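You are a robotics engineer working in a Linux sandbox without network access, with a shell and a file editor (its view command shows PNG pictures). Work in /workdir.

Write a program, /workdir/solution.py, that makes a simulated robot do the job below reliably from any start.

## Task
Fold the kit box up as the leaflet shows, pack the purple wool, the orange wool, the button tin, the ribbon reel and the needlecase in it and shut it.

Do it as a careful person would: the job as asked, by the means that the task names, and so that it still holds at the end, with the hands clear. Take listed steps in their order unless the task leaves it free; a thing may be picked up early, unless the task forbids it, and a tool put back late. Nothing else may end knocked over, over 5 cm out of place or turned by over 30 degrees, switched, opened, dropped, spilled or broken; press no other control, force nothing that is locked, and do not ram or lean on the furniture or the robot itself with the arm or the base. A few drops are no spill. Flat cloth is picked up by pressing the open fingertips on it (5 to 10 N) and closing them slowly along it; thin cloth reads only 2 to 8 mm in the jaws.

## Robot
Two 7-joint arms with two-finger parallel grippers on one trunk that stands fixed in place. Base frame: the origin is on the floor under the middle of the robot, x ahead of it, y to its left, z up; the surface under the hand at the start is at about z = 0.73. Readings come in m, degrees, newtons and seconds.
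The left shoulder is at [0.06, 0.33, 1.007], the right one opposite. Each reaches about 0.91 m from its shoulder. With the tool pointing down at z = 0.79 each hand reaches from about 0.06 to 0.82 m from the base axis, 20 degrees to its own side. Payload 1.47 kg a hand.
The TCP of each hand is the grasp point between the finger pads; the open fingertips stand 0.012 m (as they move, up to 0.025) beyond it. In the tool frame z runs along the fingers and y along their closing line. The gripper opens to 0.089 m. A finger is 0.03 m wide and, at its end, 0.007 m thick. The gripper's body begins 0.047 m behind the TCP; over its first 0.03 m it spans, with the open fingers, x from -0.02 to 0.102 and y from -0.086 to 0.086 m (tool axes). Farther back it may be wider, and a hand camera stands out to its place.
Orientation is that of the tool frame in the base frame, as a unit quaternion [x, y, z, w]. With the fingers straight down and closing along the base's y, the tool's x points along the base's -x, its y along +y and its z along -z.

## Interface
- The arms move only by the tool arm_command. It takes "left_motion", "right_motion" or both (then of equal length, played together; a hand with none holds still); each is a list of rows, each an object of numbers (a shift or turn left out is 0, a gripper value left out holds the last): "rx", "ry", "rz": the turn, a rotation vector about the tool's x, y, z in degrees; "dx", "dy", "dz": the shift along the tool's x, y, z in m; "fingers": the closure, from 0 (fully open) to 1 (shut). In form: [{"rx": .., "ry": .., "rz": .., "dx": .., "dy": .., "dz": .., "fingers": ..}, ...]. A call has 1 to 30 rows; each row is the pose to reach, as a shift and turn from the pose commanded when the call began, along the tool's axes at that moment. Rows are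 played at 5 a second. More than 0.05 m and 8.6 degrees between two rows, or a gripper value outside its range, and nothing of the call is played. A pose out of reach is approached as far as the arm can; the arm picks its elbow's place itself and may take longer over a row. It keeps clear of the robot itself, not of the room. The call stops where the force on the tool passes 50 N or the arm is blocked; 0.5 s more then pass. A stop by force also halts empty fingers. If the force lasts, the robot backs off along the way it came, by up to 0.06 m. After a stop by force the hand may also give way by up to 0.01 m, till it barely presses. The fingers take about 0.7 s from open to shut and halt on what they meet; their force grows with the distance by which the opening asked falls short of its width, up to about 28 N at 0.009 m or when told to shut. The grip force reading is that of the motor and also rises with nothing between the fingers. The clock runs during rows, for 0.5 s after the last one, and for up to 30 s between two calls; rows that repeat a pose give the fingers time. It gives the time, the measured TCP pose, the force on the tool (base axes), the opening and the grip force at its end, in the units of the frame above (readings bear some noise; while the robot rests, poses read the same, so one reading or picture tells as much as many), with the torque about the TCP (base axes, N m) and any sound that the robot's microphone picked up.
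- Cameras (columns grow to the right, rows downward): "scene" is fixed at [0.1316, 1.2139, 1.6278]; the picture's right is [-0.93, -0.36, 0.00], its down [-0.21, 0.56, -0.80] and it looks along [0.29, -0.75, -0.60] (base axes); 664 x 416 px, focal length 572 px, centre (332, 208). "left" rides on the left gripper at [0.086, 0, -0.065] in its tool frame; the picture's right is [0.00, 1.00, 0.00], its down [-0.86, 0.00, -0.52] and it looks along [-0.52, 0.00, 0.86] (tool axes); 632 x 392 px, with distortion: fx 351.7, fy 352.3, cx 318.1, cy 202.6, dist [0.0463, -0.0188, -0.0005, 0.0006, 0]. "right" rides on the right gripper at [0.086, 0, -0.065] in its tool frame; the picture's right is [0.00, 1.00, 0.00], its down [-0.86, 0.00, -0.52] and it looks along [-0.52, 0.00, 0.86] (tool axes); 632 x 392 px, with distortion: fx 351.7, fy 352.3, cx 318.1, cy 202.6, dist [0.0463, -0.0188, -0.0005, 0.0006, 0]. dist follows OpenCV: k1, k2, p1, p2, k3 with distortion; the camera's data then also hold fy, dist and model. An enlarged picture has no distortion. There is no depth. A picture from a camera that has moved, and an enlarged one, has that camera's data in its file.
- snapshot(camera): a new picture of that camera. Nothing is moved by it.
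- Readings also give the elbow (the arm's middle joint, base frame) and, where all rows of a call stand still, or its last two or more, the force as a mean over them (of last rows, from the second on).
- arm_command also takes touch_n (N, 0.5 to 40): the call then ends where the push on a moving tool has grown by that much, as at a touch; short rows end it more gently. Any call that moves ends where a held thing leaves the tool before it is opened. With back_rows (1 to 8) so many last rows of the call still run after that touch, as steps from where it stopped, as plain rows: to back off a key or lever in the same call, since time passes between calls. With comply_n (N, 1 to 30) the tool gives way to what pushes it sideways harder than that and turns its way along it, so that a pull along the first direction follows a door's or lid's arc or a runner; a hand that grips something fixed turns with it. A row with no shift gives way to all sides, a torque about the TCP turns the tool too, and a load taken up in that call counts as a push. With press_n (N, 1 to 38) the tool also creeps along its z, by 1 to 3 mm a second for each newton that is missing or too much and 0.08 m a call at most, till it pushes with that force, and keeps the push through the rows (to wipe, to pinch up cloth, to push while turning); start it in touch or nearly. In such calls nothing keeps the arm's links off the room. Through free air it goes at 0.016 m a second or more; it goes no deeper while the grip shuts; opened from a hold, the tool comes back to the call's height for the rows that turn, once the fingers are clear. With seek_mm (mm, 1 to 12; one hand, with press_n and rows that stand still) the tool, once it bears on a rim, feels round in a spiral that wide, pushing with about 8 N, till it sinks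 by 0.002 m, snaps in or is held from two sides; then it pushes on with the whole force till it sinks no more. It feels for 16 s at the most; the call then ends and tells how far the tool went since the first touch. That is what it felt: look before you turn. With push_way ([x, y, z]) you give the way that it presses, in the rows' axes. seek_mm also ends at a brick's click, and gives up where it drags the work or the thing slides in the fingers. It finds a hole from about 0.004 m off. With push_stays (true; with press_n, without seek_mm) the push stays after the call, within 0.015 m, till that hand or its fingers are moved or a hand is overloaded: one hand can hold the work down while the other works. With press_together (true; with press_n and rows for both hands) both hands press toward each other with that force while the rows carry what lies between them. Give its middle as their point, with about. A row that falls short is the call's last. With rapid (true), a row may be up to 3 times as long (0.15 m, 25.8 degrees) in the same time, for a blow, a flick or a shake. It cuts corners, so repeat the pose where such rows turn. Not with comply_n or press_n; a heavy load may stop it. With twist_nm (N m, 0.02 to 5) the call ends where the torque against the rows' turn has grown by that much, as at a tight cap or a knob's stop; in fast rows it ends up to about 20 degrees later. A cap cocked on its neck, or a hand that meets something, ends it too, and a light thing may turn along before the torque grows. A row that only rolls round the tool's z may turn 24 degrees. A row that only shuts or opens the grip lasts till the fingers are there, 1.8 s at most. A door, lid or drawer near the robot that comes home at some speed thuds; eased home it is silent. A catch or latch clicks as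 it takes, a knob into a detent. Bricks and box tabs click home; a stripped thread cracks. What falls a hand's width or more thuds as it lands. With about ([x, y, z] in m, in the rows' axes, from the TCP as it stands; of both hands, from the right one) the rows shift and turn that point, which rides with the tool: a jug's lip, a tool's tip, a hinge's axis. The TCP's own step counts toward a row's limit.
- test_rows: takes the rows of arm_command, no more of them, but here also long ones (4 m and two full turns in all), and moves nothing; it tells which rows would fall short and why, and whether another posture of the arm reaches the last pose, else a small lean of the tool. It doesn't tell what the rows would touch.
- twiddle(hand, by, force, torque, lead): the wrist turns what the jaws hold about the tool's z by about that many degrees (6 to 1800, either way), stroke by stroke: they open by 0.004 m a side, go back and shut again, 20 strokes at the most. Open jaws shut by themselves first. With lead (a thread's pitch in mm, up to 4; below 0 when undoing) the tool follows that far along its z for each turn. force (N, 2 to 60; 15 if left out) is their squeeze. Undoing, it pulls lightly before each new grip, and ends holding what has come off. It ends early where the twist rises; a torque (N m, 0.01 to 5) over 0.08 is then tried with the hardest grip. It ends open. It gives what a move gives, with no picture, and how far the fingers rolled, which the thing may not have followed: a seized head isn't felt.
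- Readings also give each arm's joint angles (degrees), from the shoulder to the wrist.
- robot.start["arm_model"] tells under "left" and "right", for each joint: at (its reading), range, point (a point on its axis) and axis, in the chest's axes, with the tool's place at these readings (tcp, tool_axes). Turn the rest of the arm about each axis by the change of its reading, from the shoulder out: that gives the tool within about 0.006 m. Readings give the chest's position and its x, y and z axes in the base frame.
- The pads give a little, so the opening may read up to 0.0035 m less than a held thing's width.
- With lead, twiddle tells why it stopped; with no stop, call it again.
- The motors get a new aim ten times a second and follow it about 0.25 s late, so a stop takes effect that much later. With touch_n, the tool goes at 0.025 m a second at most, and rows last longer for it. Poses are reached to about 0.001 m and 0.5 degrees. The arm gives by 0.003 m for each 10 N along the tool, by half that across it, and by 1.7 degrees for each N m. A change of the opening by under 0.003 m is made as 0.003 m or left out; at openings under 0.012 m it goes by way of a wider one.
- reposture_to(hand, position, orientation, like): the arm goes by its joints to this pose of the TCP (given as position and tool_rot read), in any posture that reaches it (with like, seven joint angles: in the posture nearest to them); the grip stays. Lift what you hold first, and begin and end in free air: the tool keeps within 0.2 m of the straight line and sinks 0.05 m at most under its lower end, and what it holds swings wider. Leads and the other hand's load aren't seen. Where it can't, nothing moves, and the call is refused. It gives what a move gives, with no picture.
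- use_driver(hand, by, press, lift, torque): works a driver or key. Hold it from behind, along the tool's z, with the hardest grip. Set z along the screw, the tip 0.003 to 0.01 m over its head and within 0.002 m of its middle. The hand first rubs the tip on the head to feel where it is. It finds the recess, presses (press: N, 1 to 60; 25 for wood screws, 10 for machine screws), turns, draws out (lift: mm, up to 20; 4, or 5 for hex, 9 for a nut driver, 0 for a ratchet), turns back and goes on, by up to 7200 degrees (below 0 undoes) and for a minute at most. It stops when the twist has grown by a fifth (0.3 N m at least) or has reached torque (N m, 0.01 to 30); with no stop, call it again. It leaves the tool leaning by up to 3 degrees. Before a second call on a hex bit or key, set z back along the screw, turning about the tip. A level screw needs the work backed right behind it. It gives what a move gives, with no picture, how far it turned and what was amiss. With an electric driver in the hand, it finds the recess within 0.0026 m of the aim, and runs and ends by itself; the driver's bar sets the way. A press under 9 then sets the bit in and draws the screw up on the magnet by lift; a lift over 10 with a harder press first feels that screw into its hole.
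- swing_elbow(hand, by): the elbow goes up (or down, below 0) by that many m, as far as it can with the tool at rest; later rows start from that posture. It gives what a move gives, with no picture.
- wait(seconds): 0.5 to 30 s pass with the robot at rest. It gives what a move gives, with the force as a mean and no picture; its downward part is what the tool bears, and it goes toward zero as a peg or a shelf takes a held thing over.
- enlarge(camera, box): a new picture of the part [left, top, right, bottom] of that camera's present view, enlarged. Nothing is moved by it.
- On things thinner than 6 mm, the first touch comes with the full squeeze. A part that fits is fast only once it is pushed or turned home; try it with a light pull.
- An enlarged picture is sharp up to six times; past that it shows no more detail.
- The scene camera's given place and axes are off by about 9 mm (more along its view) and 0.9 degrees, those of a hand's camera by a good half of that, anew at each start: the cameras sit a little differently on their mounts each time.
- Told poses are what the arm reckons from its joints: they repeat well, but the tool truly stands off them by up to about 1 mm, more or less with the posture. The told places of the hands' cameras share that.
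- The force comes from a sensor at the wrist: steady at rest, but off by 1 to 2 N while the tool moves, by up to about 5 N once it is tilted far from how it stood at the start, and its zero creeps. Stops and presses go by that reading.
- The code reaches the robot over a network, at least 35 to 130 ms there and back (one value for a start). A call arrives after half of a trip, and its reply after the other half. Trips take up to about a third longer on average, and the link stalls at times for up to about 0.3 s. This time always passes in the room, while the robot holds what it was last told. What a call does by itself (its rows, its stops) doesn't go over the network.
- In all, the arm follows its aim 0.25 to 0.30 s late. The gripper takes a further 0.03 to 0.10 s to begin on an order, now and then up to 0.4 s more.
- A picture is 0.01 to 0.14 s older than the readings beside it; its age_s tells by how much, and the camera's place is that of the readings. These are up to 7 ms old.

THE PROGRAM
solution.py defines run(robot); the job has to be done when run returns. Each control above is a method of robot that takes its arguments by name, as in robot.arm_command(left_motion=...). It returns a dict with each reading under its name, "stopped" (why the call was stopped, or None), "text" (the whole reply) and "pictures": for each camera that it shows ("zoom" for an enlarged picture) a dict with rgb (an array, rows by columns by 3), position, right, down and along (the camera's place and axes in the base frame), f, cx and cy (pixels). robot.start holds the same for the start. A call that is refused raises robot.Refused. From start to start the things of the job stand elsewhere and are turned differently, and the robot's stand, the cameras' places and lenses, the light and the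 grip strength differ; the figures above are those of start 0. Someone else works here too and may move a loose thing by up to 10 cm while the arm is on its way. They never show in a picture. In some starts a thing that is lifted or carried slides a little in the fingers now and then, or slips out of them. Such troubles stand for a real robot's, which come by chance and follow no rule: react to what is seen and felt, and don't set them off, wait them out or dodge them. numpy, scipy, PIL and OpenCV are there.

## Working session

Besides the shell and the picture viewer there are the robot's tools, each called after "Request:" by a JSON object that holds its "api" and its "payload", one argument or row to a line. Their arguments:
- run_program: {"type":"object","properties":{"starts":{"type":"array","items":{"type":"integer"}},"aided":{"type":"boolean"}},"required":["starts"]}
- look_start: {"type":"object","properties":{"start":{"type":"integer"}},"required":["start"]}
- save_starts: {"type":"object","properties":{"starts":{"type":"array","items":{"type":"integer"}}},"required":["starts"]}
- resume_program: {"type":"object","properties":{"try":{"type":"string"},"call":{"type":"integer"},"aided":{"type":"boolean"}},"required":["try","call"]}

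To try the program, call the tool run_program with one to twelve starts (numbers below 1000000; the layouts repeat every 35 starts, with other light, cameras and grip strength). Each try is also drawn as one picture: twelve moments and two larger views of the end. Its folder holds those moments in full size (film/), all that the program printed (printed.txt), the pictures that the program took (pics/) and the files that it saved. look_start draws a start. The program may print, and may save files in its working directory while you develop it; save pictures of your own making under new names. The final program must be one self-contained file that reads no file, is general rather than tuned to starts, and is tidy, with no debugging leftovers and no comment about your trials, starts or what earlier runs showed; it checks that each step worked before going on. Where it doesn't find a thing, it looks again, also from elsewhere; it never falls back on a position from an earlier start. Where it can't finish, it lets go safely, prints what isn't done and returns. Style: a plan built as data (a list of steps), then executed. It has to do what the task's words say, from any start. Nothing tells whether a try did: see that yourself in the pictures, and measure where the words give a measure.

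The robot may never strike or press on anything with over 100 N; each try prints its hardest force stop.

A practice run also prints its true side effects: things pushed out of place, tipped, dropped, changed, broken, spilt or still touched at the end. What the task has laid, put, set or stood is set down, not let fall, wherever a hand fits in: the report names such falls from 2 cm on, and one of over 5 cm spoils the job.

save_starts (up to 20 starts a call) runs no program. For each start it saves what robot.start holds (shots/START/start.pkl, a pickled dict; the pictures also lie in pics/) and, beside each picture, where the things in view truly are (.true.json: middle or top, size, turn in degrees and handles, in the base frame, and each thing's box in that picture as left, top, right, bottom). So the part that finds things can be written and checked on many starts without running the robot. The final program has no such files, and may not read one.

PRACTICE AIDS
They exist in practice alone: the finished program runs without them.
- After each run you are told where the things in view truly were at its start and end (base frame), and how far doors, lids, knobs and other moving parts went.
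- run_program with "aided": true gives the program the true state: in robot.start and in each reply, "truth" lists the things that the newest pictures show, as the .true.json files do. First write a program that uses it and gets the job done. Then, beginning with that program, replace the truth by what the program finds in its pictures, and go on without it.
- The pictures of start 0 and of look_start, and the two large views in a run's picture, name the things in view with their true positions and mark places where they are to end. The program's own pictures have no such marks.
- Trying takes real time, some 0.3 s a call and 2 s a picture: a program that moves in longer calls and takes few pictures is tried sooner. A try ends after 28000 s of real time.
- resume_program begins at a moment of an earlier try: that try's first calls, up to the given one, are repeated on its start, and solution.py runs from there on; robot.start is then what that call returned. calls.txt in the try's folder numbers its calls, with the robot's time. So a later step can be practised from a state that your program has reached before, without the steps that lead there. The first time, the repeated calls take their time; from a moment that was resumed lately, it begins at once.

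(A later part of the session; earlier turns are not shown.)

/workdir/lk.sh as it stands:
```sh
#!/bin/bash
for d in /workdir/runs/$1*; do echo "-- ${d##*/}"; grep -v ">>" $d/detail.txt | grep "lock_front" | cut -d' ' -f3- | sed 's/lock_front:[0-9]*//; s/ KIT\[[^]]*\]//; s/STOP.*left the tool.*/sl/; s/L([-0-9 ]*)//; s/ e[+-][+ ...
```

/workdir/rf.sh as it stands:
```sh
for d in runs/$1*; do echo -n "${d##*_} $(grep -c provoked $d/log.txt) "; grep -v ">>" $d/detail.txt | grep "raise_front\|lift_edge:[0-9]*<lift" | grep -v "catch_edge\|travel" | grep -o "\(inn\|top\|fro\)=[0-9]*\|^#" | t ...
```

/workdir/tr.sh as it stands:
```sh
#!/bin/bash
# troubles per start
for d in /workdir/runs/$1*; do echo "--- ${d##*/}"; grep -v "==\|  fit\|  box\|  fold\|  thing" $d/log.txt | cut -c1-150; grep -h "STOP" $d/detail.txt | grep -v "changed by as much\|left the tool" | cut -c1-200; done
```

Request:
{"api": "run_program", "payload": {
  "starts": [10,32,26,33,21,22,25,27],
  "aided": true
}}

```text
start 10: the program ran to its end; ended at 390 s after 204 calls; force stops 0; side effects: kit box is still touched; picture: runs/080_start10/film.png
truly, at the start (base frame, m): kit box middle [0.537, 0.155, 0.731], turned 118.0 degrees; purple wool middle [0.639, -0.044, 0.739], turned 102.0 degrees; kit box inside top [0.536, 0.154, 0.733], turned 118.0 degrees; orange wool middle [0.731, -0.183, 0.739], turned -156.0 degrees; button tin middle [0.517, -0.191, 0.739], turned -148.0 degrees; ribbon reel middle [0.718, -0.042, 0.738], turned -95.0 degrees; needlecase middle [0.874, -0.13, 0.738], turned 12.0 degrees; kit box right back ear middle [0.391, 0.214, 0.731], turned to 0.0 degrees (shut 90.0, open 0.0); kit box back wall middle [0.448, 0.107, 0.731], turned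 to -0.0 degrees (shut 90.0, open 0.0); kit box right side middle [0.48, 0.262, 0.731], turned to 0.0 degrees (shut 90.0, open 0.0); kit box right lid wing middle [0.308, 0.158, 0.731], turned to 0.0 degrees (shut 90.0, open 0.0); kit box lid middle [0.363, 0.062, 0.731], turned to 0.0 degrees (shut 90.0, open 0.0); kit box right front ear middle [0.57, 0.31, 0.731], turned to -0.0 degrees (shut 90.0, open 0.0); kit box front wall middle [0.626, 0.203, 0.731], turned to -0.0 degrees (shut 90.0, open 0.0); kit box left back ear middle [0.505, 0.001, 0.731], turned to 0.0 degrees (shut 90.0, open 0.0); kit box lid flap middle [0.282, 0.019, 0.731], turned to 0.0 degrees (shut 90.0, open 0.0)
truly, at the end (base frame, m): kit box middle [0.477, 0.166, 0.731], turned -4.0 degrees; purple wool middle [0.65, -0.112, 0.739], turned 95.0 degrees; kit box inside top [0.477, 0.168, 0.733], turned -4.0 degrees; orange wool middle [0.731, -0.183, 0.739], turned -156.0 degrees; ribbon reel middle [0.561, -0.11, 0.738], turned -94.0 degrees; needlecase middle [0.874, -0.13, 0.738], turned 12.0 degrees; kit box back wall middle [0.484, 0.267, 0.732], turned to 0.4 degrees (shut 90.0, open 0.0); kit box wall top middle [0.472, 0.093, 0.78], turned to 91.6 degrees (shut 90.0, open 0.0); kit box inner wall middle [0.472, 0.097, 0.756], turned to 87.6 degrees (shut 90.0, open 0.0); kit box front wall middle [0.472, 0.09, 0.756], turned to 89.4 degrees (shut 90.0, open 0.0); kit box right side middle [0.573, 0.16, 0.756], turned to 90.2 degrees (shut 90.0, open 0.0); kit box left side middle [0.381, 0.173, 0.756], turned to 90.0 degrees (shut 90.0, open 0.0); kit box right front ear middle [0.539, 0.088, 0.756], turned to 89.6 degrees (shut 90.0, open 0.0); kit box left front ear middle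 [0.405, 0.098, 0.756], turned to 89.6 degrees (shut 90.0, open 0.0); kit box right back ear middle [0.598, 0.252, 0.756], turned to -40.9 degrees (shut 90.0, open 0.0); kit box left back ear middle [0.37, 0.268, 0.756], turned to -39.6 degrees (shut 90.0, open 0.0)
truly, parts that move: kit box right back ear turns from 90 (shut) to 0 (open) degrees: 0 at the start, -78.2 to 0.1 on the way, -40.9 at the end; kit box back wall turns from 90 (shut) to 0 (open) degrees: -0 at the start, -0 to 1 on the way, 0.4 at the end; kit box right side turns from 90 (shut) to 0 (open) degrees: 0 at the start, 0 to 160.9 on the way, 90.2 at the end; kit box right lid wing turns from 90 (shut) to 0 (open) degrees: 0 at the start, 0 to 0 on the way, -0 at the end; kit box lid turns from 90 (shut) to 0 (open) degrees: 0 at the start, -0.3 to 0 on the way, -0.3 at the end; kit box right front ear turns from 90 (shut) to 0 (open) degrees: -0 at the start, -78.2 to 154.5 on the way, 89.6 at the end; kit box front wall turns from 90 (shut) to 0 (open) degrees: -0 at the start, -0 to 90.6 on the way, 89.4 at the end; kit box left back ear turns from 90 (shut) to 0 (open) degrees: 0 at the start, -77 to 0.1 on the way, -39.6 at the end

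start 32: the program ran to its end; ended at 338 s after 174 calls; force stops 0; side effects: kit box is still touched; picture: runs/080_start32/film.png
truly, at the start (base frame, m): kit box middle [0.505, 0.195, 0.731], turned 65.0 degrees; purple wool middle [0.507, -0.111, 0.739], turned 56.0 degrees; kit box inside top [0.503, 0.196, 0.733], turned 65.0 degrees; orange wool middle [0.688, -0.152, 0.739], turned -70.0 degrees; button tin middle [0.805, -0.117, 0.739], turned 71.0 degrees; ribbon reel middle [0.737, 0.036, 0.738], turned 70.0 degrees; needlecase middle [0.49, -0.205, 0.738], turned -34.0 degrees; kit box back wall middle [0.413, 0.238, 0.731], turned to -0.0 degrees (shut 90.0, open 0.0); kit box left back ear middle [0.363, 0.127, 0.731], turned to 0.0 degrees (shut 90.0, open 0.0); kit box lid middle [0.326, 0.278, 0.731], turned to -0.0 degrees (shut 90.0, open 0.0); kit box left side middle [0.454, 0.085, 0.731], turned to 0.0 degrees (shut 90.0, open 0.0); kit box left lid wing middle [0.277, 0.178, 0.731], turned to 0.0 degrees (shut 90.0, open 0.0); kit box right back ear middle [0.464, 0.347, 0.731], turned to 0.0 degrees (shut 90.0, open 0.0); kit box right side middle [0.556, 0.305, 0.731], turned to 0.0 degrees (shut 90.0, open 0.0); kit box right lid wing middle [0.369, 0.379, 0.731], turned to 0.0 degrees (shut 90.0, open 0.0); kit box front wall middle [0.597, 0.153, 0.731], turned to -0.0 degrees (shut 90.0, open 0.0)
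truly, at the end (base frame, m): kit box middle [0.469, 0.161, 0.731], turned -2.0 degrees; kit box inside top [0.469, 0.163, 0.733], turned -2.0 degrees; orange wool middle [0.688, -0.152, 0.739], turned -70.0 degrees; button tin middle [0.805, -0.117, 0.739], turned 71.0 degrees; ribbon reel middle [0.681, -0.059, 0.738], turned 66.0 degrees; kit box back wall middle [0.472, 0.262, 0.732], turned to 0.3 degrees (shut 90.0, open 0.0); kit box wall top middle [0.467, 0.088, 0.781], turned to 89.3 degrees (shut 90.0, open 0.0); kit box inner wall middle [0.467, 0.091, 0.756], turned to 89.9 degrees (shut 90.0, open 0.0); kit box front wall middle [0.467, 0.084, 0.756], turned to 89.4 degrees (shut 90.0, open 0.0); kit box right side middle [0.566, 0.158, 0.756], turned to 90.0 degrees (shut 90.0, open 0.0); kit box left side middle [0.373, 0.164, 0.756], turned to 90.1 degrees (shut 90.0, open 0.0); kit box left front ear middle [0.4, 0.09, 0.756], turned to 89.6 degrees (shut 90.0, open 0.0); kit box right front ear middle [0.534, 0.086, 0.756], turned to 89.6 degrees (shut 90.0, open 0.0); kit box right back ear middle [0.587, 0.251, 0.756], turned to -41.8 degrees (shut 90.0, open 0.0); kit box left back ear middle [0.358, 0.259, 0.756], turned to -39.5 degrees (shut 90.0, open 0.0); kit box lid middle [0.475, 0.358, 0.732], turned to -0.3 degrees (shut 90.0, open 0.0)
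truly, parts that move: kit box back wall turns from 90 (shut) to 0 (open) degrees: -0 at the start, -0 to 1.4 on the way, 0.3 at the end; kit box left back ear turns from 90 (shut) to 0 (open) degrees: 0 at the start, -76.7 to 0.1 on the way, -39.5 at the end; kit box lid turns from 90 (shut) to 0 (open) degrees: -0 at the start, -0.3 to -0 on the way, -0.3 at the end; kit box left side turns from 90 (shut) to 0 (open) degrees: 0 at the start, 0 to 160.5 on the way, 90.1 at the end; kit box left lid wing turns from 90 (shut) to 0 (open) degrees: 0 at the start, 0 to 0 on the way, 0 at the end; kit box right back ear turns from 90 (shut) to 0 (open) degrees: 0 at the start, -78.9 to 0 on the way, -41.8 at the end; kit box right side turns from 90 (shut) to 0 (open) degrees: 0 at the start, 0 to 161.2 on the way, 90 at the end; kit box right lid wing turns from 90 (shut) to 0 (open) degrees: 0 at the start, 0 to 0 on the way, 0 at the end

start 26: the program ran to its end; ended at 431 s after 235 calls; force stops 0; side effects: kit box is still touched; picture: runs/080_start26/film.png
truly, at the start (base frame, m): kit box middle [0.583, 0.168, 0.731], turned 15.0 degrees; purple wool middle [0.57, -0.182, 0.739], turned -170.0 degrees; kit box inside top [0.583, 0.17, 0.733], turned 15.0 degrees; orange wool middle [0.484, -0.071, 0.739], turned -67.0 degrees; button tin middle [0.798, -0.015, 0.739], turned 92.0 degrees; ribbon reel middle [0.706, -0.042, 0.738], turned 151.0 degrees; needlecase middle [0.801, -0.105, 0.738], turned -151.0 degrees; kit box left back ear middle [0.44, 0.233, 0.731], turned to 0.0 degrees (shut 90.0, open 0.0); kit box back wall middle [0.556, 0.266, 0.731], turned to -0.0 degrees (shut 90.0, open 0.0); kit box left side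 middle [0.466, 0.136, 0.731], turned to 0.0 degrees (shut 90.0, open 0.0); kit box left lid wing middle [0.423, 0.332, 0.731], turned to 0.0 degrees (shut 90.0, open 0.0); kit box lid middle [0.531, 0.359, 0.731], turned to 0.0 degrees (shut 90.0, open 0.0); kit box left front ear middle [0.493, 0.037, 0.731], turned to -0.0 degrees (shut 90.0, open 0.0); kit box right back ear middle [0.673, 0.297, 0.731], turned to 0.0 degrees (shut 90.0, open 0.0); kit box front wall middle [0.61, 0.071, 0.731], turned to -0.0 degrees (shut 90.0, open 0.0); kit box lid flap middle [0.507, 0.447, 0.731], turned to 0.0 degrees (shut 90.0, open 0.0)
truly, at the end (base frame, m): kit box middle [0.479, 0.167, 0.731], turned -4.0 degrees; purple wool middle [0.57, -0.182, 0.739], turned -170.0 degrees; kit box inside top [0.479, 0.168, 0.733], turned -4.0 degrees; orange wool middle [0.409, -0.088, 0.739], turned -72.0 degrees; button tin middle [0.798, -0.015, 0.739], turned 92.0 degrees; ribbon reel middle [0.706, -0.042, 0.738], turned 151.0 degrees; needlecase middle [0.801, -0.105, 0.738], turned -151.0 degrees; kit box back wall middle [0.486, 0.268, 0.731], turned to 0.3 degrees (shut 90.0, open 0.0); kit box wall top middle [0.474, 0.093, 0.78], turned to 92.6 degrees (shut 90.0, open 0.0); kit box inner wall middle [0.475, 0.097, 0.756], turned to 86.6 degrees (shut 90.0, open 0.0); kit box front wall middle [0.474, 0.09, 0.756], turned to 89.4 degrees (shut 90.0, open 0.0); kit box right side middle [0.575, 0.16, 0.756], turned to 90.3 degrees (shut 90.0, open 0.0); kit box left side middle [0.383, 0.173, 0.756], turned to 90.3 degrees (shut 90.0, open 0.0); kit box right front ear middle [0.541, 0.089, 0.756], turned to 89.6 degrees (shut 90.0, open 0.0); kit box left front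 ear middle [0.407, 0.098, 0.756], turned to 89.6 degrees (shut 90.0, open 0.0); kit box right back ear middle [0.6, 0.252, 0.756], turned to -42.4 degrees (shut 90.0, open 0.0)
truly, parts that move: kit box left back ear turns from 90 (shut) to 0 (open) degrees: 0 at the start, -77.7 to 0.1 on the way, -40.1 at the end; kit box back wall turns from 90 (shut) to 0 (open) degrees: -0 at the start, -0.1 to 0.3 on the way, 0.3 at the end; kit box left side turns from 90 (shut) to 0 (open) degrees: 0 at the start, 0 to 160.7 on the way, 90.3 at the end; kit box left lid wing turns from 90 (shut) to 0 (open) degrees: 0 at the start, 0 to 0 on the way, 0 at the end; kit box lid turns from 90 (shut) to 0 (open) degrees: 0 at the start, -0.3 to 0.1 on the way, -0.2 at the end; kit box left front ear turns from 90 (shut) to 0 (open) degrees: -0 at the start, -77.7 to 151.5 on the way, 89.6 at the end; kit box right back ear turns from 90 (shut) to 0 (open) degrees: 0 at the start, -78.9 to 0.8 on the way, -42.4 at the end; kit box front wall turns from 90 (shut) to 0 (open) degrees: -0 at the start, -0 to 90.6 on the way, 89.4 at the end

start 33: the program ran to its end; ended at 374 s after 202 calls; force stops 0; side effects: kit box is still touched; picture: runs/080_start33/film.png
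truly, at the start (base frame, m): kit box middle [0.571, 0.225, 0.731], turned 9.0 degrees; purple wool middle [0.679, -0.169, 0.739], turned 37.0 degrees; kit box inside top [0.571, 0.226, 0.733], turned 9.0 degrees; orange wool middle [0.647, -0.02, 0.739], turned -81.0 degrees; button tin middle [0.6, -0.177, 0.739], turned -7.0 degrees; ribbon reel middle [0.886, -0.066, 0.738], turned 176.0 degrees; needlecase middle [0.448, 0.019, 0.738], turned 146.0 degrees; kit box left side middle [0.451, 0.205, 0.731], turned to 0.0 degrees (shut 90.0, open 0.0); kit box left front ear middle [0.468, 0.104, 0.731], turned to -0.0 degrees (shut 90.0, open 0.0); kit box left back ear middle [0.435, 0.304, 0.731], turned to 0.0 degrees (shut 90.0, open 0.0); kit box front wall middle [0.588, 0.125, 0.731], turned to -0.0 degrees (shut 90.0, open 0.0); kit box back wall middle [0.554, 0.324, 0.731], turned to -0.0 degrees (shut 90.0, open 0.0); kit box wall top middle [0.592, 0.097, 0.731], turned to -0.0 degrees (shut 90.0, open 0.0); kit box left lid wing middle [0.429, 0.404, 0.731], turned to 0.0 degrees (shut 90.0, open 0.0); kit box inner wall middle [0.597, 0.07, 0.731], turned to -0.0 degrees (shut 90.0, open 0.0); kit box lid middle [0.538, 0.419, 0.731], turned to 0.0 degrees (shut 90.0, open 0.0)
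truly, at the end (base frame, m): kit box middle [0.48, 0.167, 0.731], turned -4.0 degrees; purple wool middle [0.679, -0.169, 0.739], turned 37.0 degrees; kit box inside top [0.48, 0.169, 0.733], turned -4.0 degrees; button tin middle [0.6, -0.177, 0.739], turned -7.0 degrees; ribbon reel middle [0.886, -0.066, 0.738], turned 176.0 degrees; needlecase middle [0.444, -0.094, 0.738], turned 136.0 degrees; kit box back wall middle [0.487, 0.268, 0.732], turned to 0.3 degrees (shut 90.0, open 0.0); kit box wall top middle [0.474, 0.094, 0.781], turned to 90.2 degrees (shut 90.0, open 0.0); kit box inner wall middle [0.475, 0.097, 0.756], turned to 89.0 degrees (shut 90.0, open 0.0); kit box front wall middle [0.474, 0.09, 0.756], turned to 89.4 degrees (shut 90.0, open 0.0); kit box right side middle [0.576, 0.16, 0.756], turned to 90.5 degrees (shut 90.0, open 0.0); kit box left side middle [0.384, 0.174, 0.756], turned to 90.5 degrees (shut 90.0, open 0.0); kit box right front ear middle [0.541, 0.089, 0.756], turned to 89.6 degrees (shut 90.0, open 0.0); kit box left front ear middle [0.408, 0.099, 0.756], turned to 89.6 degrees (shut 90.0, open 0.0); kit box right back ear middle [0.601, 0.252, 0.756], turned to -41.5 degrees (shut 90.0, open 0.0); kit box left back ear middle [0.373, 0.269, 0.756], turned to -39.8 degrees (shut 90.0, open 0.0)
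truly, parts that move: kit box left side turns from 90 (shut) to 0 (open) degrees: 0 at the start, 0 to 160.6 on the way, 90.5 at the end; kit box left front ear turns from 90 (shut) to 0 (open) degrees: -0 at the start, -77.3 to 155.2 on the way, 89.6 at the end; kit box left back ear turns from 90 (shut) to 0 (open) degrees: 0 at the start, -77.3 to 0.1 on the way, -39.8 at the end; kit box front wall turns from 90 (shut) to 0 (open) degrees: -0 at the start, -0.1 to 90.7 on the way, 89.4 at the end; kit box back wall turns from 90 (shut) to 0 (open) degrees: -0 at the start, -0 to 0.4 on the way, 0.3 at the end; kit box wall top turns from 90 (shut) to 0 (open) degrees: -0 at the start, -0 to 98.6 on the way, 90.2 at the end; kit box left lid wing turns from 90 (shut) to 0 (open) degrees: 0 at the start, 0 to 0.3 on the way, 0.3 at the end; kit box inner wall turns from 90 (shut) to 0 (open) degrees: -0 at the start, -0 to 108.7 on the way, 89 at the end

start 21: the program ran to its end; ended at 332 s after 168 calls; force stops 0; side effects: kit box is still touched; picture: runs/080_start21/film.png
truly, at the start (base frame, m): kit box middle [0.438, 0.22, 0.731], turned 23.0 degrees; purple wool middle [0.813, 0.007, 0.739], turned 151.0 degrees; kit box inside top [0.437, 0.222, 0.733], turned 23.0 degrees; orange wool middle [0.668, -0.006, 0.739], turned 2.0 degrees; button tin middle [0.696, -0.1, 0.739], turned -149.0 degrees; ribbon reel middle [0.6, -0.14, 0.738], turned -32.0 degrees; needlecase middle [0.492, -0.137, 0.738], turned -3.0 degrees; kit box back wall middle [0.399, 0.313, 0.731], turned to -0.0 degrees (shut 90.0, open 0.0); kit box right side middle [0.55, 0.267, 0.731], turned to 0.0 degrees (shut 90.0, open 0.0); kit box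 right back ear middle [0.511, 0.36, 0.731], turned to 0.0 degrees (shut 90.0, open 0.0); kit box front wall middle [0.477, 0.127, 0.731], turned to -0.0 degrees (shut 90.0, open 0.0); kit box lid middle [0.362, 0.402, 0.731], turned to 0.0 degrees (shut 90.0, open 0.0); kit box left side middle [0.326, 0.173, 0.731], turned to 0.0 degrees (shut 90.0, open 0.0); kit box right front ear middle [0.589, 0.172, 0.731], turned to -0.0 degrees (shut 90.0, open 0.0); kit box left back ear middle [0.287, 0.266, 0.731], turned to 0.0 degrees (shut 90.0, open 0.0); kit box right lid wing middle [0.463, 0.448, 0.731], turned to 0.0 degrees (shut 90.0, open 0.0)
truly, at the end (base frame, m): kit box middle [0.477, 0.167, 0.731], turned -3.0 degrees; purple wool middle [0.813, 0.007, 0.739], turned 151.0 degrees; kit box inside top [0.477, 0.168, 0.733], turned -3.0 degrees; orange wool middle [0.675, -0.189, 0.739], turned -14.0 degrees; button tin middle [0.696, -0.1, 0.739], turned -149.0 degrees; ribbon reel middle [0.6, -0.14, 0.738], turned -32.0 degrees; kit box back wall middle [0.481, 0.268, 0.732], turned to 0.3 degrees (shut 90.0, open 0.0); kit box wall top middle [0.473, 0.093, 0.78], turned to 91.2 degrees (shut 90.0, open 0.0); kit box inner wall middle [0.474, 0.097, 0.756], turned to 88.0 degrees (shut 90.0, open 0.0); kit box front wall middle [0.473, 0.09, 0.756], turned to 89.4 degrees (shut 90.0, open 0.0); kit box right side middle [0.573, 0.162, 0.756], turned to 90.4 degrees (shut 90.0, open 0.0); kit box left side middle [0.381, 0.171, 0.756], turned to 90.4 degrees (shut 90.0, open 0.0); kit box right front ear middle [0.54, 0.09, 0.756], turned to 89.6 degrees (shut 90.0, open 0.0); kit box left front ear middle [0.406, 0.097, 0.756], turned to 89.6 degrees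 (shut 90.0, open 0.0); kit box right back ear middle [0.595, 0.255, 0.756], turned to -40.9 degrees (shut 90.0, open 0.0); kit box left back ear middle [0.367, 0.266, 0.756], turned to -39.9 degrees (shut 90.0, open 0.0)
truly, parts that move: kit box back wall turns from 90 (shut) to 0 (open) degrees: -0 at the start, -0 to 1.2 on the way, 0.3 at the end; kit box right side turns from 90 (shut) to 0 (open) degrees: 0 at the start, 0 to 160.7 on the way, 90.4 at the end; kit box right back ear turns from 90 (shut) to 0 (open) degrees: 0 at the start, -77.7 to 0 on the way, -40.9 at the end; kit box front wall turns from 90 (shut) to 0 (open) degrees: -0 at the start, -0 to 90.7 on the way, 89.4 at the end; kit box lid turns from 90 (shut) to 0 (open) degrees: 0 at the start, -0.3 to 0 on the way, -0.3 at the end; kit box left side turns from 90 (shut) to 0 (open) degrees: 0 at the start, 0 to 160.5 on the way, 90.4 at the end; kit box right front ear turns from 90 (shut) to 0 (open) degrees: -0 at the start, -77.8 to 151.1 on the way, 89.6 at the end; kit box left back ear turns from 90 (shut) to 0 (open) degrees: 0 at the start, -76.9 to 0.1 on the way, -39.9 at the end

start 22: the program ran to its end; ended at 377 s after 198 calls; force stops 1, the hardest at 50 N; side effects: kit box is still touched; picture: runs/080_start22/film.png
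truly, at the start (base frame, m): kit box middle [0.61, 0.131, 0.731], turned -2.0 degrees; purple wool middle [0.822, -0.216, 0.739], turned 102.0 degrees; kit box inside top [0.61, 0.133, 0.733], turned -2.0 degrees; orange wool middle [0.523, -0.156, 0.739], turned -173.0 degrees; button tin middle [0.607, -0.154, 0.739], turned -57.0 degrees; ribbon reel middle [0.639, -0.255, 0.738], turned 100.0 degrees; needlecase middle [0.425, -0.055, 0.738], turned -155.0 degrees; kit box left side middle [0.489, 0.136, 0.731], turned to 0.0 degrees (shut 90.0, open 0.0); kit box left front ear middle [0.485, 0.033, 0.731], turned to -0.0 degrees (shut 90.0, open 0.0); kit box left back ear middle [0.493, 0.236, 0.731], turned to 0.0 degrees (shut 90.0, open 0.0); kit box front wall middle [0.606, 0.03, 0.731], turned to -0.0 degrees (shut 90.0, open 0.0); kit box wall top middle [0.605, 0.002, 0.731], turned to -0.0 degrees (shut 90.0, open 0.0); kit box inner wall middle [0.604, -0.026, 0.731], turned to -0.0 degrees (shut 90.0, open 0.0); kit box back wall middle [0.614, 0.232, 0.731], turned to -0.0 degrees (shut 90.0, open 0.0); kit box left lid wing middle [0.508, 0.335, 0.731], turned to 0.0 degrees (shut 90.0, open 0.0); kit box lid middle [0.618, 0.328, 0.731], turned to 0.0 degrees (shut 90.0, open 0.0)
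truly, at the end (base frame, m): kit box middle [0.491, 0.168, 0.731], turned -4.0 degrees; purple wool middle [0.822, -0.216, 0.739], turned 102.0 degrees; kit box inside top [0.491, 0.17, 0.733], turned -4.0 degrees; button tin middle [0.607, -0.154, 0.739], turned -57.0 degrees; ribbon reel middle [0.639, -0.255, 0.738], turned 100.0 degrees; needlecase middle [0.441, -0.11, 0.738], turned -162.0 degrees; kit box back wall middle [0.498, 0.269, 0.732], turned to 0.3 degrees (shut 90.0, open 0.0); kit box wall top middle [0.486, 0.095, 0.781], turned to 89.9 degrees (shut 90.0, open 0.0); kit box inner wall middle [0.486, 0.099, 0.756], turned to 89.3 degrees (shut 90.0, open 0.0); kit box front wall middle [0.485, 0.092, 0.756], turned to 89.4 degrees (shut 90.0, open 0.0); kit box right side middle [0.587, 0.162, 0.756], turned to 90.5 degrees (shut 90.0, open 0.0); kit box right front ear middle [0.552, 0.09, 0.756], turned to 89.6 degrees (shut 90.0, open 0.0); kit box left side middle [0.395, 0.175, 0.756], turned to 90.5 degrees (shut 90.0, open 0.0); kit box left front ear middle [0.419, 0.1, 0.756], turned to 89.6 degrees (shut 90.0, open 0.0); kit box right back ear middle [0.611, 0.254, 0.756], turned to -42.0 degrees (shut 90.0, open 0.0); kit box left back ear middle [0.384, 0.27, 0.756], turned to -38.9 degrees (shut 90.0, open 0.0)
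truly, parts that move: kit box left side turns from 90 (shut) to 0 (open) degrees: 0 at the start, 0 to 160.5 on the way, 90.5 at the end; kit box left front ear turns from 90 (shut) to 0 (open) degrees: -0 at the start, -76.7 to 150.7 on the way, 89.6 at the end; kit box left back ear turns from 90 (shut) to 0 (open) degrees: 0 at the start, -76.7 to 0.1 on the way, -38.9 at the end; kit box front wall turns from 90 (shut) to 0 (open) degrees: -0 at the start, -0 to 90.6 on the way, 89.4 at the end; kit box wall top turns from 90 (shut) to 0 (open) degrees: -0 at the start, -0 to 98.4 on the way, 89.9 at the end; kit box inner wall turns from 90 (shut) to 0 (open) degrees: -0 at the start, -0 to 108.8 on the way, 89.3 at the end; kit box back wall turns from 90 (shut) to 0 (open) degrees: -0 at the start, -0.1 to 0.6 on the way, 0.3 at the end; kit box left lid wing turns from 90 (shut) to 0 (open) degrees: 0 at the start, 0 to 0 on the way, 0 at the end

start 25: the program ran to its end; ended at 370 s after 199 calls; force stops 0; side effects: kit box is still touched; picture: runs/080_start25/film.png
truly, at the start (base frame, m): kit box middle [0.501, 0.248, 0.731], turned 19.0 degrees; purple wool middle [0.448, -0.018, 0.739], turned -84.0 degrees; kit box inside top [0.501, 0.25, 0.733], turned 19.0 degrees; orange wool middle [0.709, 0.03, 0.739], turned 39.0 degrees; button tin middle [0.542, -0.048, 0.739], turned 90.0 degrees; ribbon reel middle [0.627, -0.068, 0.738], turned -152.0 degrees; needlecase middle [0.806, -0.042, 0.738], turned 134.0 degrees; kit box front wall middle [0.535, 0.152, 0.731], turned to -0.0 degrees (shut 90.0, open 0.0); kit box wall top middle [0.544, 0.126, 0.731], turned to -0.0 degrees (shut 90.0, open 0.0); kit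 box left side middle [0.387, 0.208, 0.731], turned to 0.0 degrees (shut 90.0, open 0.0); kit box left front ear middle [0.421, 0.111, 0.731], turned to -0.0 degrees (shut 90.0, open 0.0); kit box inner wall middle [0.553, 0.1, 0.731], turned to -0.0 degrees (shut 90.0, open 0.0); kit box back wall middle [0.468, 0.344, 0.731], turned to -0.0 degrees (shut 90.0, open 0.0); kit box right side middle [0.616, 0.288, 0.731], turned to 0.0 degrees (shut 90.0, open 0.0); kit box right front ear middle [0.649, 0.191, 0.731], turned to -0.0 degrees (shut 90.0, open 0.0); kit box left back ear middle [0.354, 0.303, 0.731], turned to 0.0 degrees (shut 90.0, open 0.0)
truly, at the end (base frame, m): kit box middle [0.483, 0.169, 0.731], turned -2.0 degrees; purple wool middle [0.281, -0.031, 0.739], turned -71.0 degrees; kit box inside top [0.483, 0.171, 0.733], turned -2.0 degrees; orange wool middle [0.709, 0.03, 0.739], turned 39.0 degrees; button tin middle [0.539, -0.101, 0.739], turned 86.0 degrees; ribbon reel middle [0.627, -0.068, 0.738], turned -152.0 degrees; needlecase middle [0.806, -0.042, 0.738], turned 134.0 degrees; kit box back wall middle [0.486, 0.27, 0.732], turned to 0.3 degrees (shut 90.0, open 0.0); kit box wall top middle [0.481, 0.096, 0.78], turned to 91.5 degrees (shut 90.0, open 0.0); kit box inner wall middle [0.481, 0.1, 0.756], turned to 87.6 degrees (shut 90.0, open 0.0); kit box front wall middle [0.481, 0.092, 0.756], turned to 89.4 degrees (shut 90.0, open 0.0); kit box right side middle [0.579, 0.166, 0.756], turned to 90.0 degrees (shut 90.0, open 0.0); kit box left side middle [0.386, 0.172, 0.756], turned to 90.0 degrees (shut 90.0, open 0.0); kit box right front ear middle [0.548, 0.094, 0.756], turned to 89.6 degrees (shut 90.0, open 0.0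); kit box left front ear middle [0.413, 0.098, 0.756], turned to 89.6 degrees (shut 90.0, open 0.0); kit box right back ear middle [0.6, 0.26, 0.756], turned to -41.4 degrees (shut 90.0, open 0.0)
truly, parts that move: kit box front wall turns from 90 (shut) to 0 (open) degrees: -0 at the start, -0 to 90.6 on the way, 89.4 at the end; kit box wall top turns from 90 (shut) to 0 (open) degrees: -0 at the start, -0 to 98.4 on the way, 91.5 at the end; kit box left side turns from 90 (shut) to 0 (open) degrees: 0 at the start, 0 to 160.7 on the way, 90 at the end; kit box left front ear turns from 90 (shut) to 0 (open) degrees: -0 at the start, -77.7 to 155.4 on the way, 89.6 at the end; kit box inner wall turns from 90 (shut) to 0 (open) degrees: -0 at the start, -0 to 109.1 on the way, 87.6 at the end; kit box back wall turns from 90 (shut) to 0 (open) degrees: -0 at the start, -0 to 0.3 on the way, 0.3 at the end; kit box right side turns from 90 (shut) to 0 (open) degrees: 0 at the start, 0 to 161 on the way, 90 at the end; kit box right front ear turns from 90 (shut) to 0 (open) degrees: -0 at the start, -78.7 to 152.9 on the way, 89.6 at the end

start 27: the program ran to its end; ended at 518 s after 290 calls; force stops 1, the hardest at 50 N; side effects: kit box is still touched; picture: runs/080_start27/film.png
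truly, at the start (base frame, m): kit box middle [0.579, 0.219, 0.731], turned 31.0 degrees; purple wool middle [0.545, -0.046, 0.739], turned -3.0 degrees; kit box inside top [0.578, 0.22, 0.733], turned 31.0 degrees; orange wool middle [0.622, -0.204, 0.739], turned -143.0 degrees; button tin middle [0.397, 0.021, 0.739], turned -130.0 degrees; ribbon reel middle [0.702, -0.047, 0.738], turned -148.0 degrees; needlecase middle [0.606, -0.11, 0.738], turned -23.0 degrees; kit box left back ear middle [0.423, 0.243, 0.731], turned to 0.0 degrees (shut 90.0, open 0.0); kit box left side middle [0.475, 0.156, 0.731], turned to 0.0 degrees (shut 90.0, open 0.0); kit box left lid wing middle [0.381, 0.334, 0.731], turned to 0.0 degrees (shut 90.0, open 0.0); kit box back wall middle [0.527, 0.305, 0.731], turned to -0.0 degrees (shut 90.0, open 0.0); kit box lid middle [0.477, 0.388, 0.731], turned to 0.0 degrees (shut 90.0, open 0.0); kit box left front ear middle [0.528, 0.068, 0.731], turned to -0.0 degrees (shut 90.0, open 0.0); kit box front wall middle [0.631, 0.132, 0.731], turned to -0.0 degrees (shut 90.0, open 0.0); kit box lid flap middle [0.43, 0.466, 0.731], turned to 0.0 degrees (shut 90.0, open 0.0); kit box wall top middle [0.645, 0.108, 0.731], turned to -0.0 degrees (shut 90.0, open 0.0)
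truly, at the end (base frame, m): kit box middle [0.476, 0.166, 0.731], turned -4.0 degrees; purple wool middle [0.497, -0.099, 0.739], turned -5.0 degrees; kit box inside top [0.476, 0.167, 0.733], turned -4.0 degrees; orange wool middle [0.622, -0.204, 0.739], turned -143.0 degrees; button tin middle [0.393, -0.087, 0.739], turned -141.0 degrees; needlecase middle [0.606, -0.11, 0.738], turned -23.0 degrees; kit box back wall middle [0.483, 0.267, 0.731], turned to 0.2 degrees (shut 90.0, open 0.0); kit box wall top middle [0.47, 0.092, 0.781], turned to 81.9 degrees (shut 90.0, open 0.0); kit box inner wall middle [0.471, 0.096, 0.757], turned to 97.1 degrees (shut 90.0, open 0.0); kit box front wall middle [0.47, 0.089, 0.756], turned to 89.5 degrees (shut 90.0, open 0.0); kit box left side middle [0.38, 0.173, 0.756], turned to 90.5 degrees (shut 90.0, open 0.0); kit box right side middle [0.572, 0.159, 0.756], turned to 90.5 degrees (shut 90.0, open 0.0); kit box right front ear middle [0.537, 0.088, 0.756], turned to 89.6 degrees (shut 90.0, open 0.0); kit box left front ear middle [0.404, 0.097, 0.756], turned to 89.6 degrees (shut 90.0, open 0.0); kit box left back ear middle [0.369, 0.268, 0.756], turned to -40.5 degrees (shut 90.0, open 0.0); kit box right back ear middle [0.597, 0.251, 0.756], turned to -41.9 degrees (shut 90.0, open 0.0)
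truly, parts that move: kit box left back ear turns from 90 (shut) to 0 (open) degrees: 0 at the start, -77.7 to 0.1 on the way, -40.5 at the end; kit box left side turns from 90 (shut) to 0 (open) degrees: 0 at the start, 0 to 160.7 on the way, 90.5 at the end; kit box left lid wing turns from 90 (shut) to 0 (open) degrees: 0 at the start, 0 to 0 on the way, 0 at the end; kit box back wall turns from 90 (shut) to 0 (open) degrees: -0 at the start, -0 to 1.4 on the way, 0.2 at the end; kit box lid turns from 90 (shut) to 0 (open) degrees: 0 at the start, -0.3 to 0 on the way, -0.2 at the end; kit box left front ear turns from 90 (shut) to 0 (open) degrees: -0 at the start, -77.8 to 150.9 on the way, 89.6 at the end; kit box front wall turns from 90 (shut) to 0 (open) degrees: -0 at the start, -0 to 90.7 on the way, 89.5 at the end; kit box lid flap turns from 90 (shut) to 0 (open) degrees: 0 at the start, 0 to 0 on the way, 0 at the end
```

```bash
cd /workdir; ./rf.sh 080; ./tr.sh 080; ./lk.sh 080_start27
```

```text
start10 0 |inn=34 top=32 fro=41 |inn=38 top=37 fro=66 |inn=18 top=17 fro=32 |fold front 30.0 true 31.5 
start21 0 |inn=25 top=29 fro=47 |fro=76 |inn=12 top=14 fro=38 |fold front 36.0 true 37.5 
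start22 0 |inn=23 top=32 fro=46 |inn=25 top=36 fro=73 |inn=11 top=17 fro=36 |fold front 33.0 true 35.8 
start25 0 |inn=26 top=38 fro=41 |inn=28 top=44 fro=65 |inn=13 top=21 fro=31 |fold front 33.0 true 31.1 
start26 0 |inn=31 top=41 fro=36 |inn=33 top=48 fro=59 |inn=15 top=23 fro=28 |top=27 fro=51 |inn=27 top=43 fro=65 |inn=15 top=23 fro=32 |fold front 27.0 true 27.5 fold front 30.0 true 31.5 
start27 0 |inn=21 top=40 fro=42 |inn=24 top=49 fro=63 |inn=10 top=23 fro=30 |top=28 fro=52 |inn=20 top=45 fro=64 |inn=10 top=23 fro=31 |fold front 27.0 true 30.0 fold front 30.0 true 30.7 
start32 0 |inn=28 top=34 fro=42 |inn=30 top=39 fro=67 |inn=14 top=18 fro=32 |fold front 30.0 true 32.1 
start33 0 |inn=26 top=29 fro=47 |fro=76 |inn=13 top=14 fro=37 |fold front 36.0 true 37.0 
--- 080_start10
[390 #204] end e++=-41 bac=0 s+=90 w+=-0 lid=-0 e+-=90 fro=89 e-+=-40 fla=0 w-=0 s-=90 top=92 e--=90 inn=88
--- 080_start21
[332 #168] end bac=0 s+=90 e++=-41 fro=89 lid=-0 s-=90 e+-=90 e-+=-40 w+=0 e--=90 inn=88 top=91 w-=0 fla=0
--- 080_start22
[171 #98] raise the right side: stopped in row 4 (right hand): the force on the tool passed its limit at 50 N (the readings are from after the stop); 
[377 #198] end s-=90 e--=90 e-+=-39 fro=89 top=90 inn=89 bac=0 w-=0 lid=-0 fla=-0 w+=0 e++=-42 s+=90 e+-=90
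#98 170.7 press:510<pin:609 R(-4 -4 13) w0.0 KIT[493 169 1 y-4 t0] STOP row 4 (right hand): the force on the tool passed its limit at 50
--- 080_start25
[66 #42] make room for folding: the purple wool is not in the grip
[370 #198] end fro=89 top=92 s-=90 e--=90 inn=88 bac=0 s+=90 e+-=90 e-+=-40 lid=-0 w-=0 fla=0 w+=0 e++=-41
--- 080_start26
[43 #27] make room for folding: the orange wool is not in the grip
[334 #181] raise the front wall: the crease stands at 27 degrees
[431 #235] end e-+=-40 bac=0 s-=90 w-=0 lid=-0 e--=90 e++=-42 fro=89 fla=0 inn=87 top=93 w+=0 s+=90 e+-=90
--- 080_start27
[315 #169] raise the front wall: the crease stands at 27 degrees
[412 #223] roll the front wall over and lock it: the tabs have not clicked home
[461 #254] roll the front wall over and lock it: stopped in row 2 (left hand): the force on the tool passed its limit at 50 N (the readings are from a
[518 #289] end e-+=-40 s-=90 w-=0 bac=0 lid=-0 e--=90 fro=90 fla=0 top=82 e++=-42 s+=90 w+=0 inn=97 e+-=90
#254 460.7 lock_front:1096 L(-1 0 2) w11.9 inn=102 top=76 KIT[476 166 1 y-4 t0] STOP row 2 (left hand): the force on the tool passed its limit at 50 
--- 080_start32
[338 #174] end bac=0 e-+=-40 lid=-0 s-=90 w-=0 e++=-42 s+=90 w+=0 fro=89 e--=90 e+-=90 top=89 fla=0 inn=90
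--- 080_start33
[374 #202] end s-=90 e--=90 e-+=-40 fro=89 bac=0 top=90 w-=0 inn=89 lid=-0 fla=-0 w+=0 e++=-42 s+=90 e+-=90
-- 080_start27
 R(-1 -1 2) w45.2 t34 i14 f81| R(-1 -1 6) w45.5 t39 i16 f85| R(-2 1 9) w45.9 t46 i19| R(-2 1 10) w46.5 t57 i20| R(-1 -0 5) w23.8 t80| R(-3 -1 9) w28.1 t84 i22 f91| R(-1 -0 9) w28.4 t97| R(-3 -1 14) w25.7 i36| R(2 2 10) w19.5 i58| R(-0 3 2) w30.7 f89| R(0 3 1) w26.4 i63| R(-3 -3 3) w9.2 i110 t70| R(1 -1 -5) w9.2| R(2 3 -8) w9.6| R(-0 1 1) w12.5| w0.0| w0.0|P R(-8 -5 19) w0.0 f90|rise:515< w0.0 i108| R(-1 1 1) w45.5| R(-1 1 1) w45.5| R(-1 1 1) w45.5| R(-1 2 1) w45.5| w22.4 i106| w25.1| w28.4| w24.4| w17.5| w30.0| w22.1| R(-0 -2 1) w9.2 i110| R(3 4 -7) w9.2| R(4 8 -9) w9.2| w11.9 i102 t76 STOP row 2 (left hand): the force on the tool passed its limit at 50 | R(-1 1 0) w45.2| R(-1 1 0) w45.2| R(-1 1 1) w45.2| R(-1 1 1) w45.2| w22.1 t81 i98 heard: click, click| w26.7| w26.7| w23.8| w18.5| w30.4| w22.4| R(0 -2 0) w9.2| R(3 3 -7) w9.2| R(4 8 -9) w9.6| R(0 2 1) w12.5| w0.0| w0.0|P R(-8 -4 19) w0.0|rise:515< w0.0|
```

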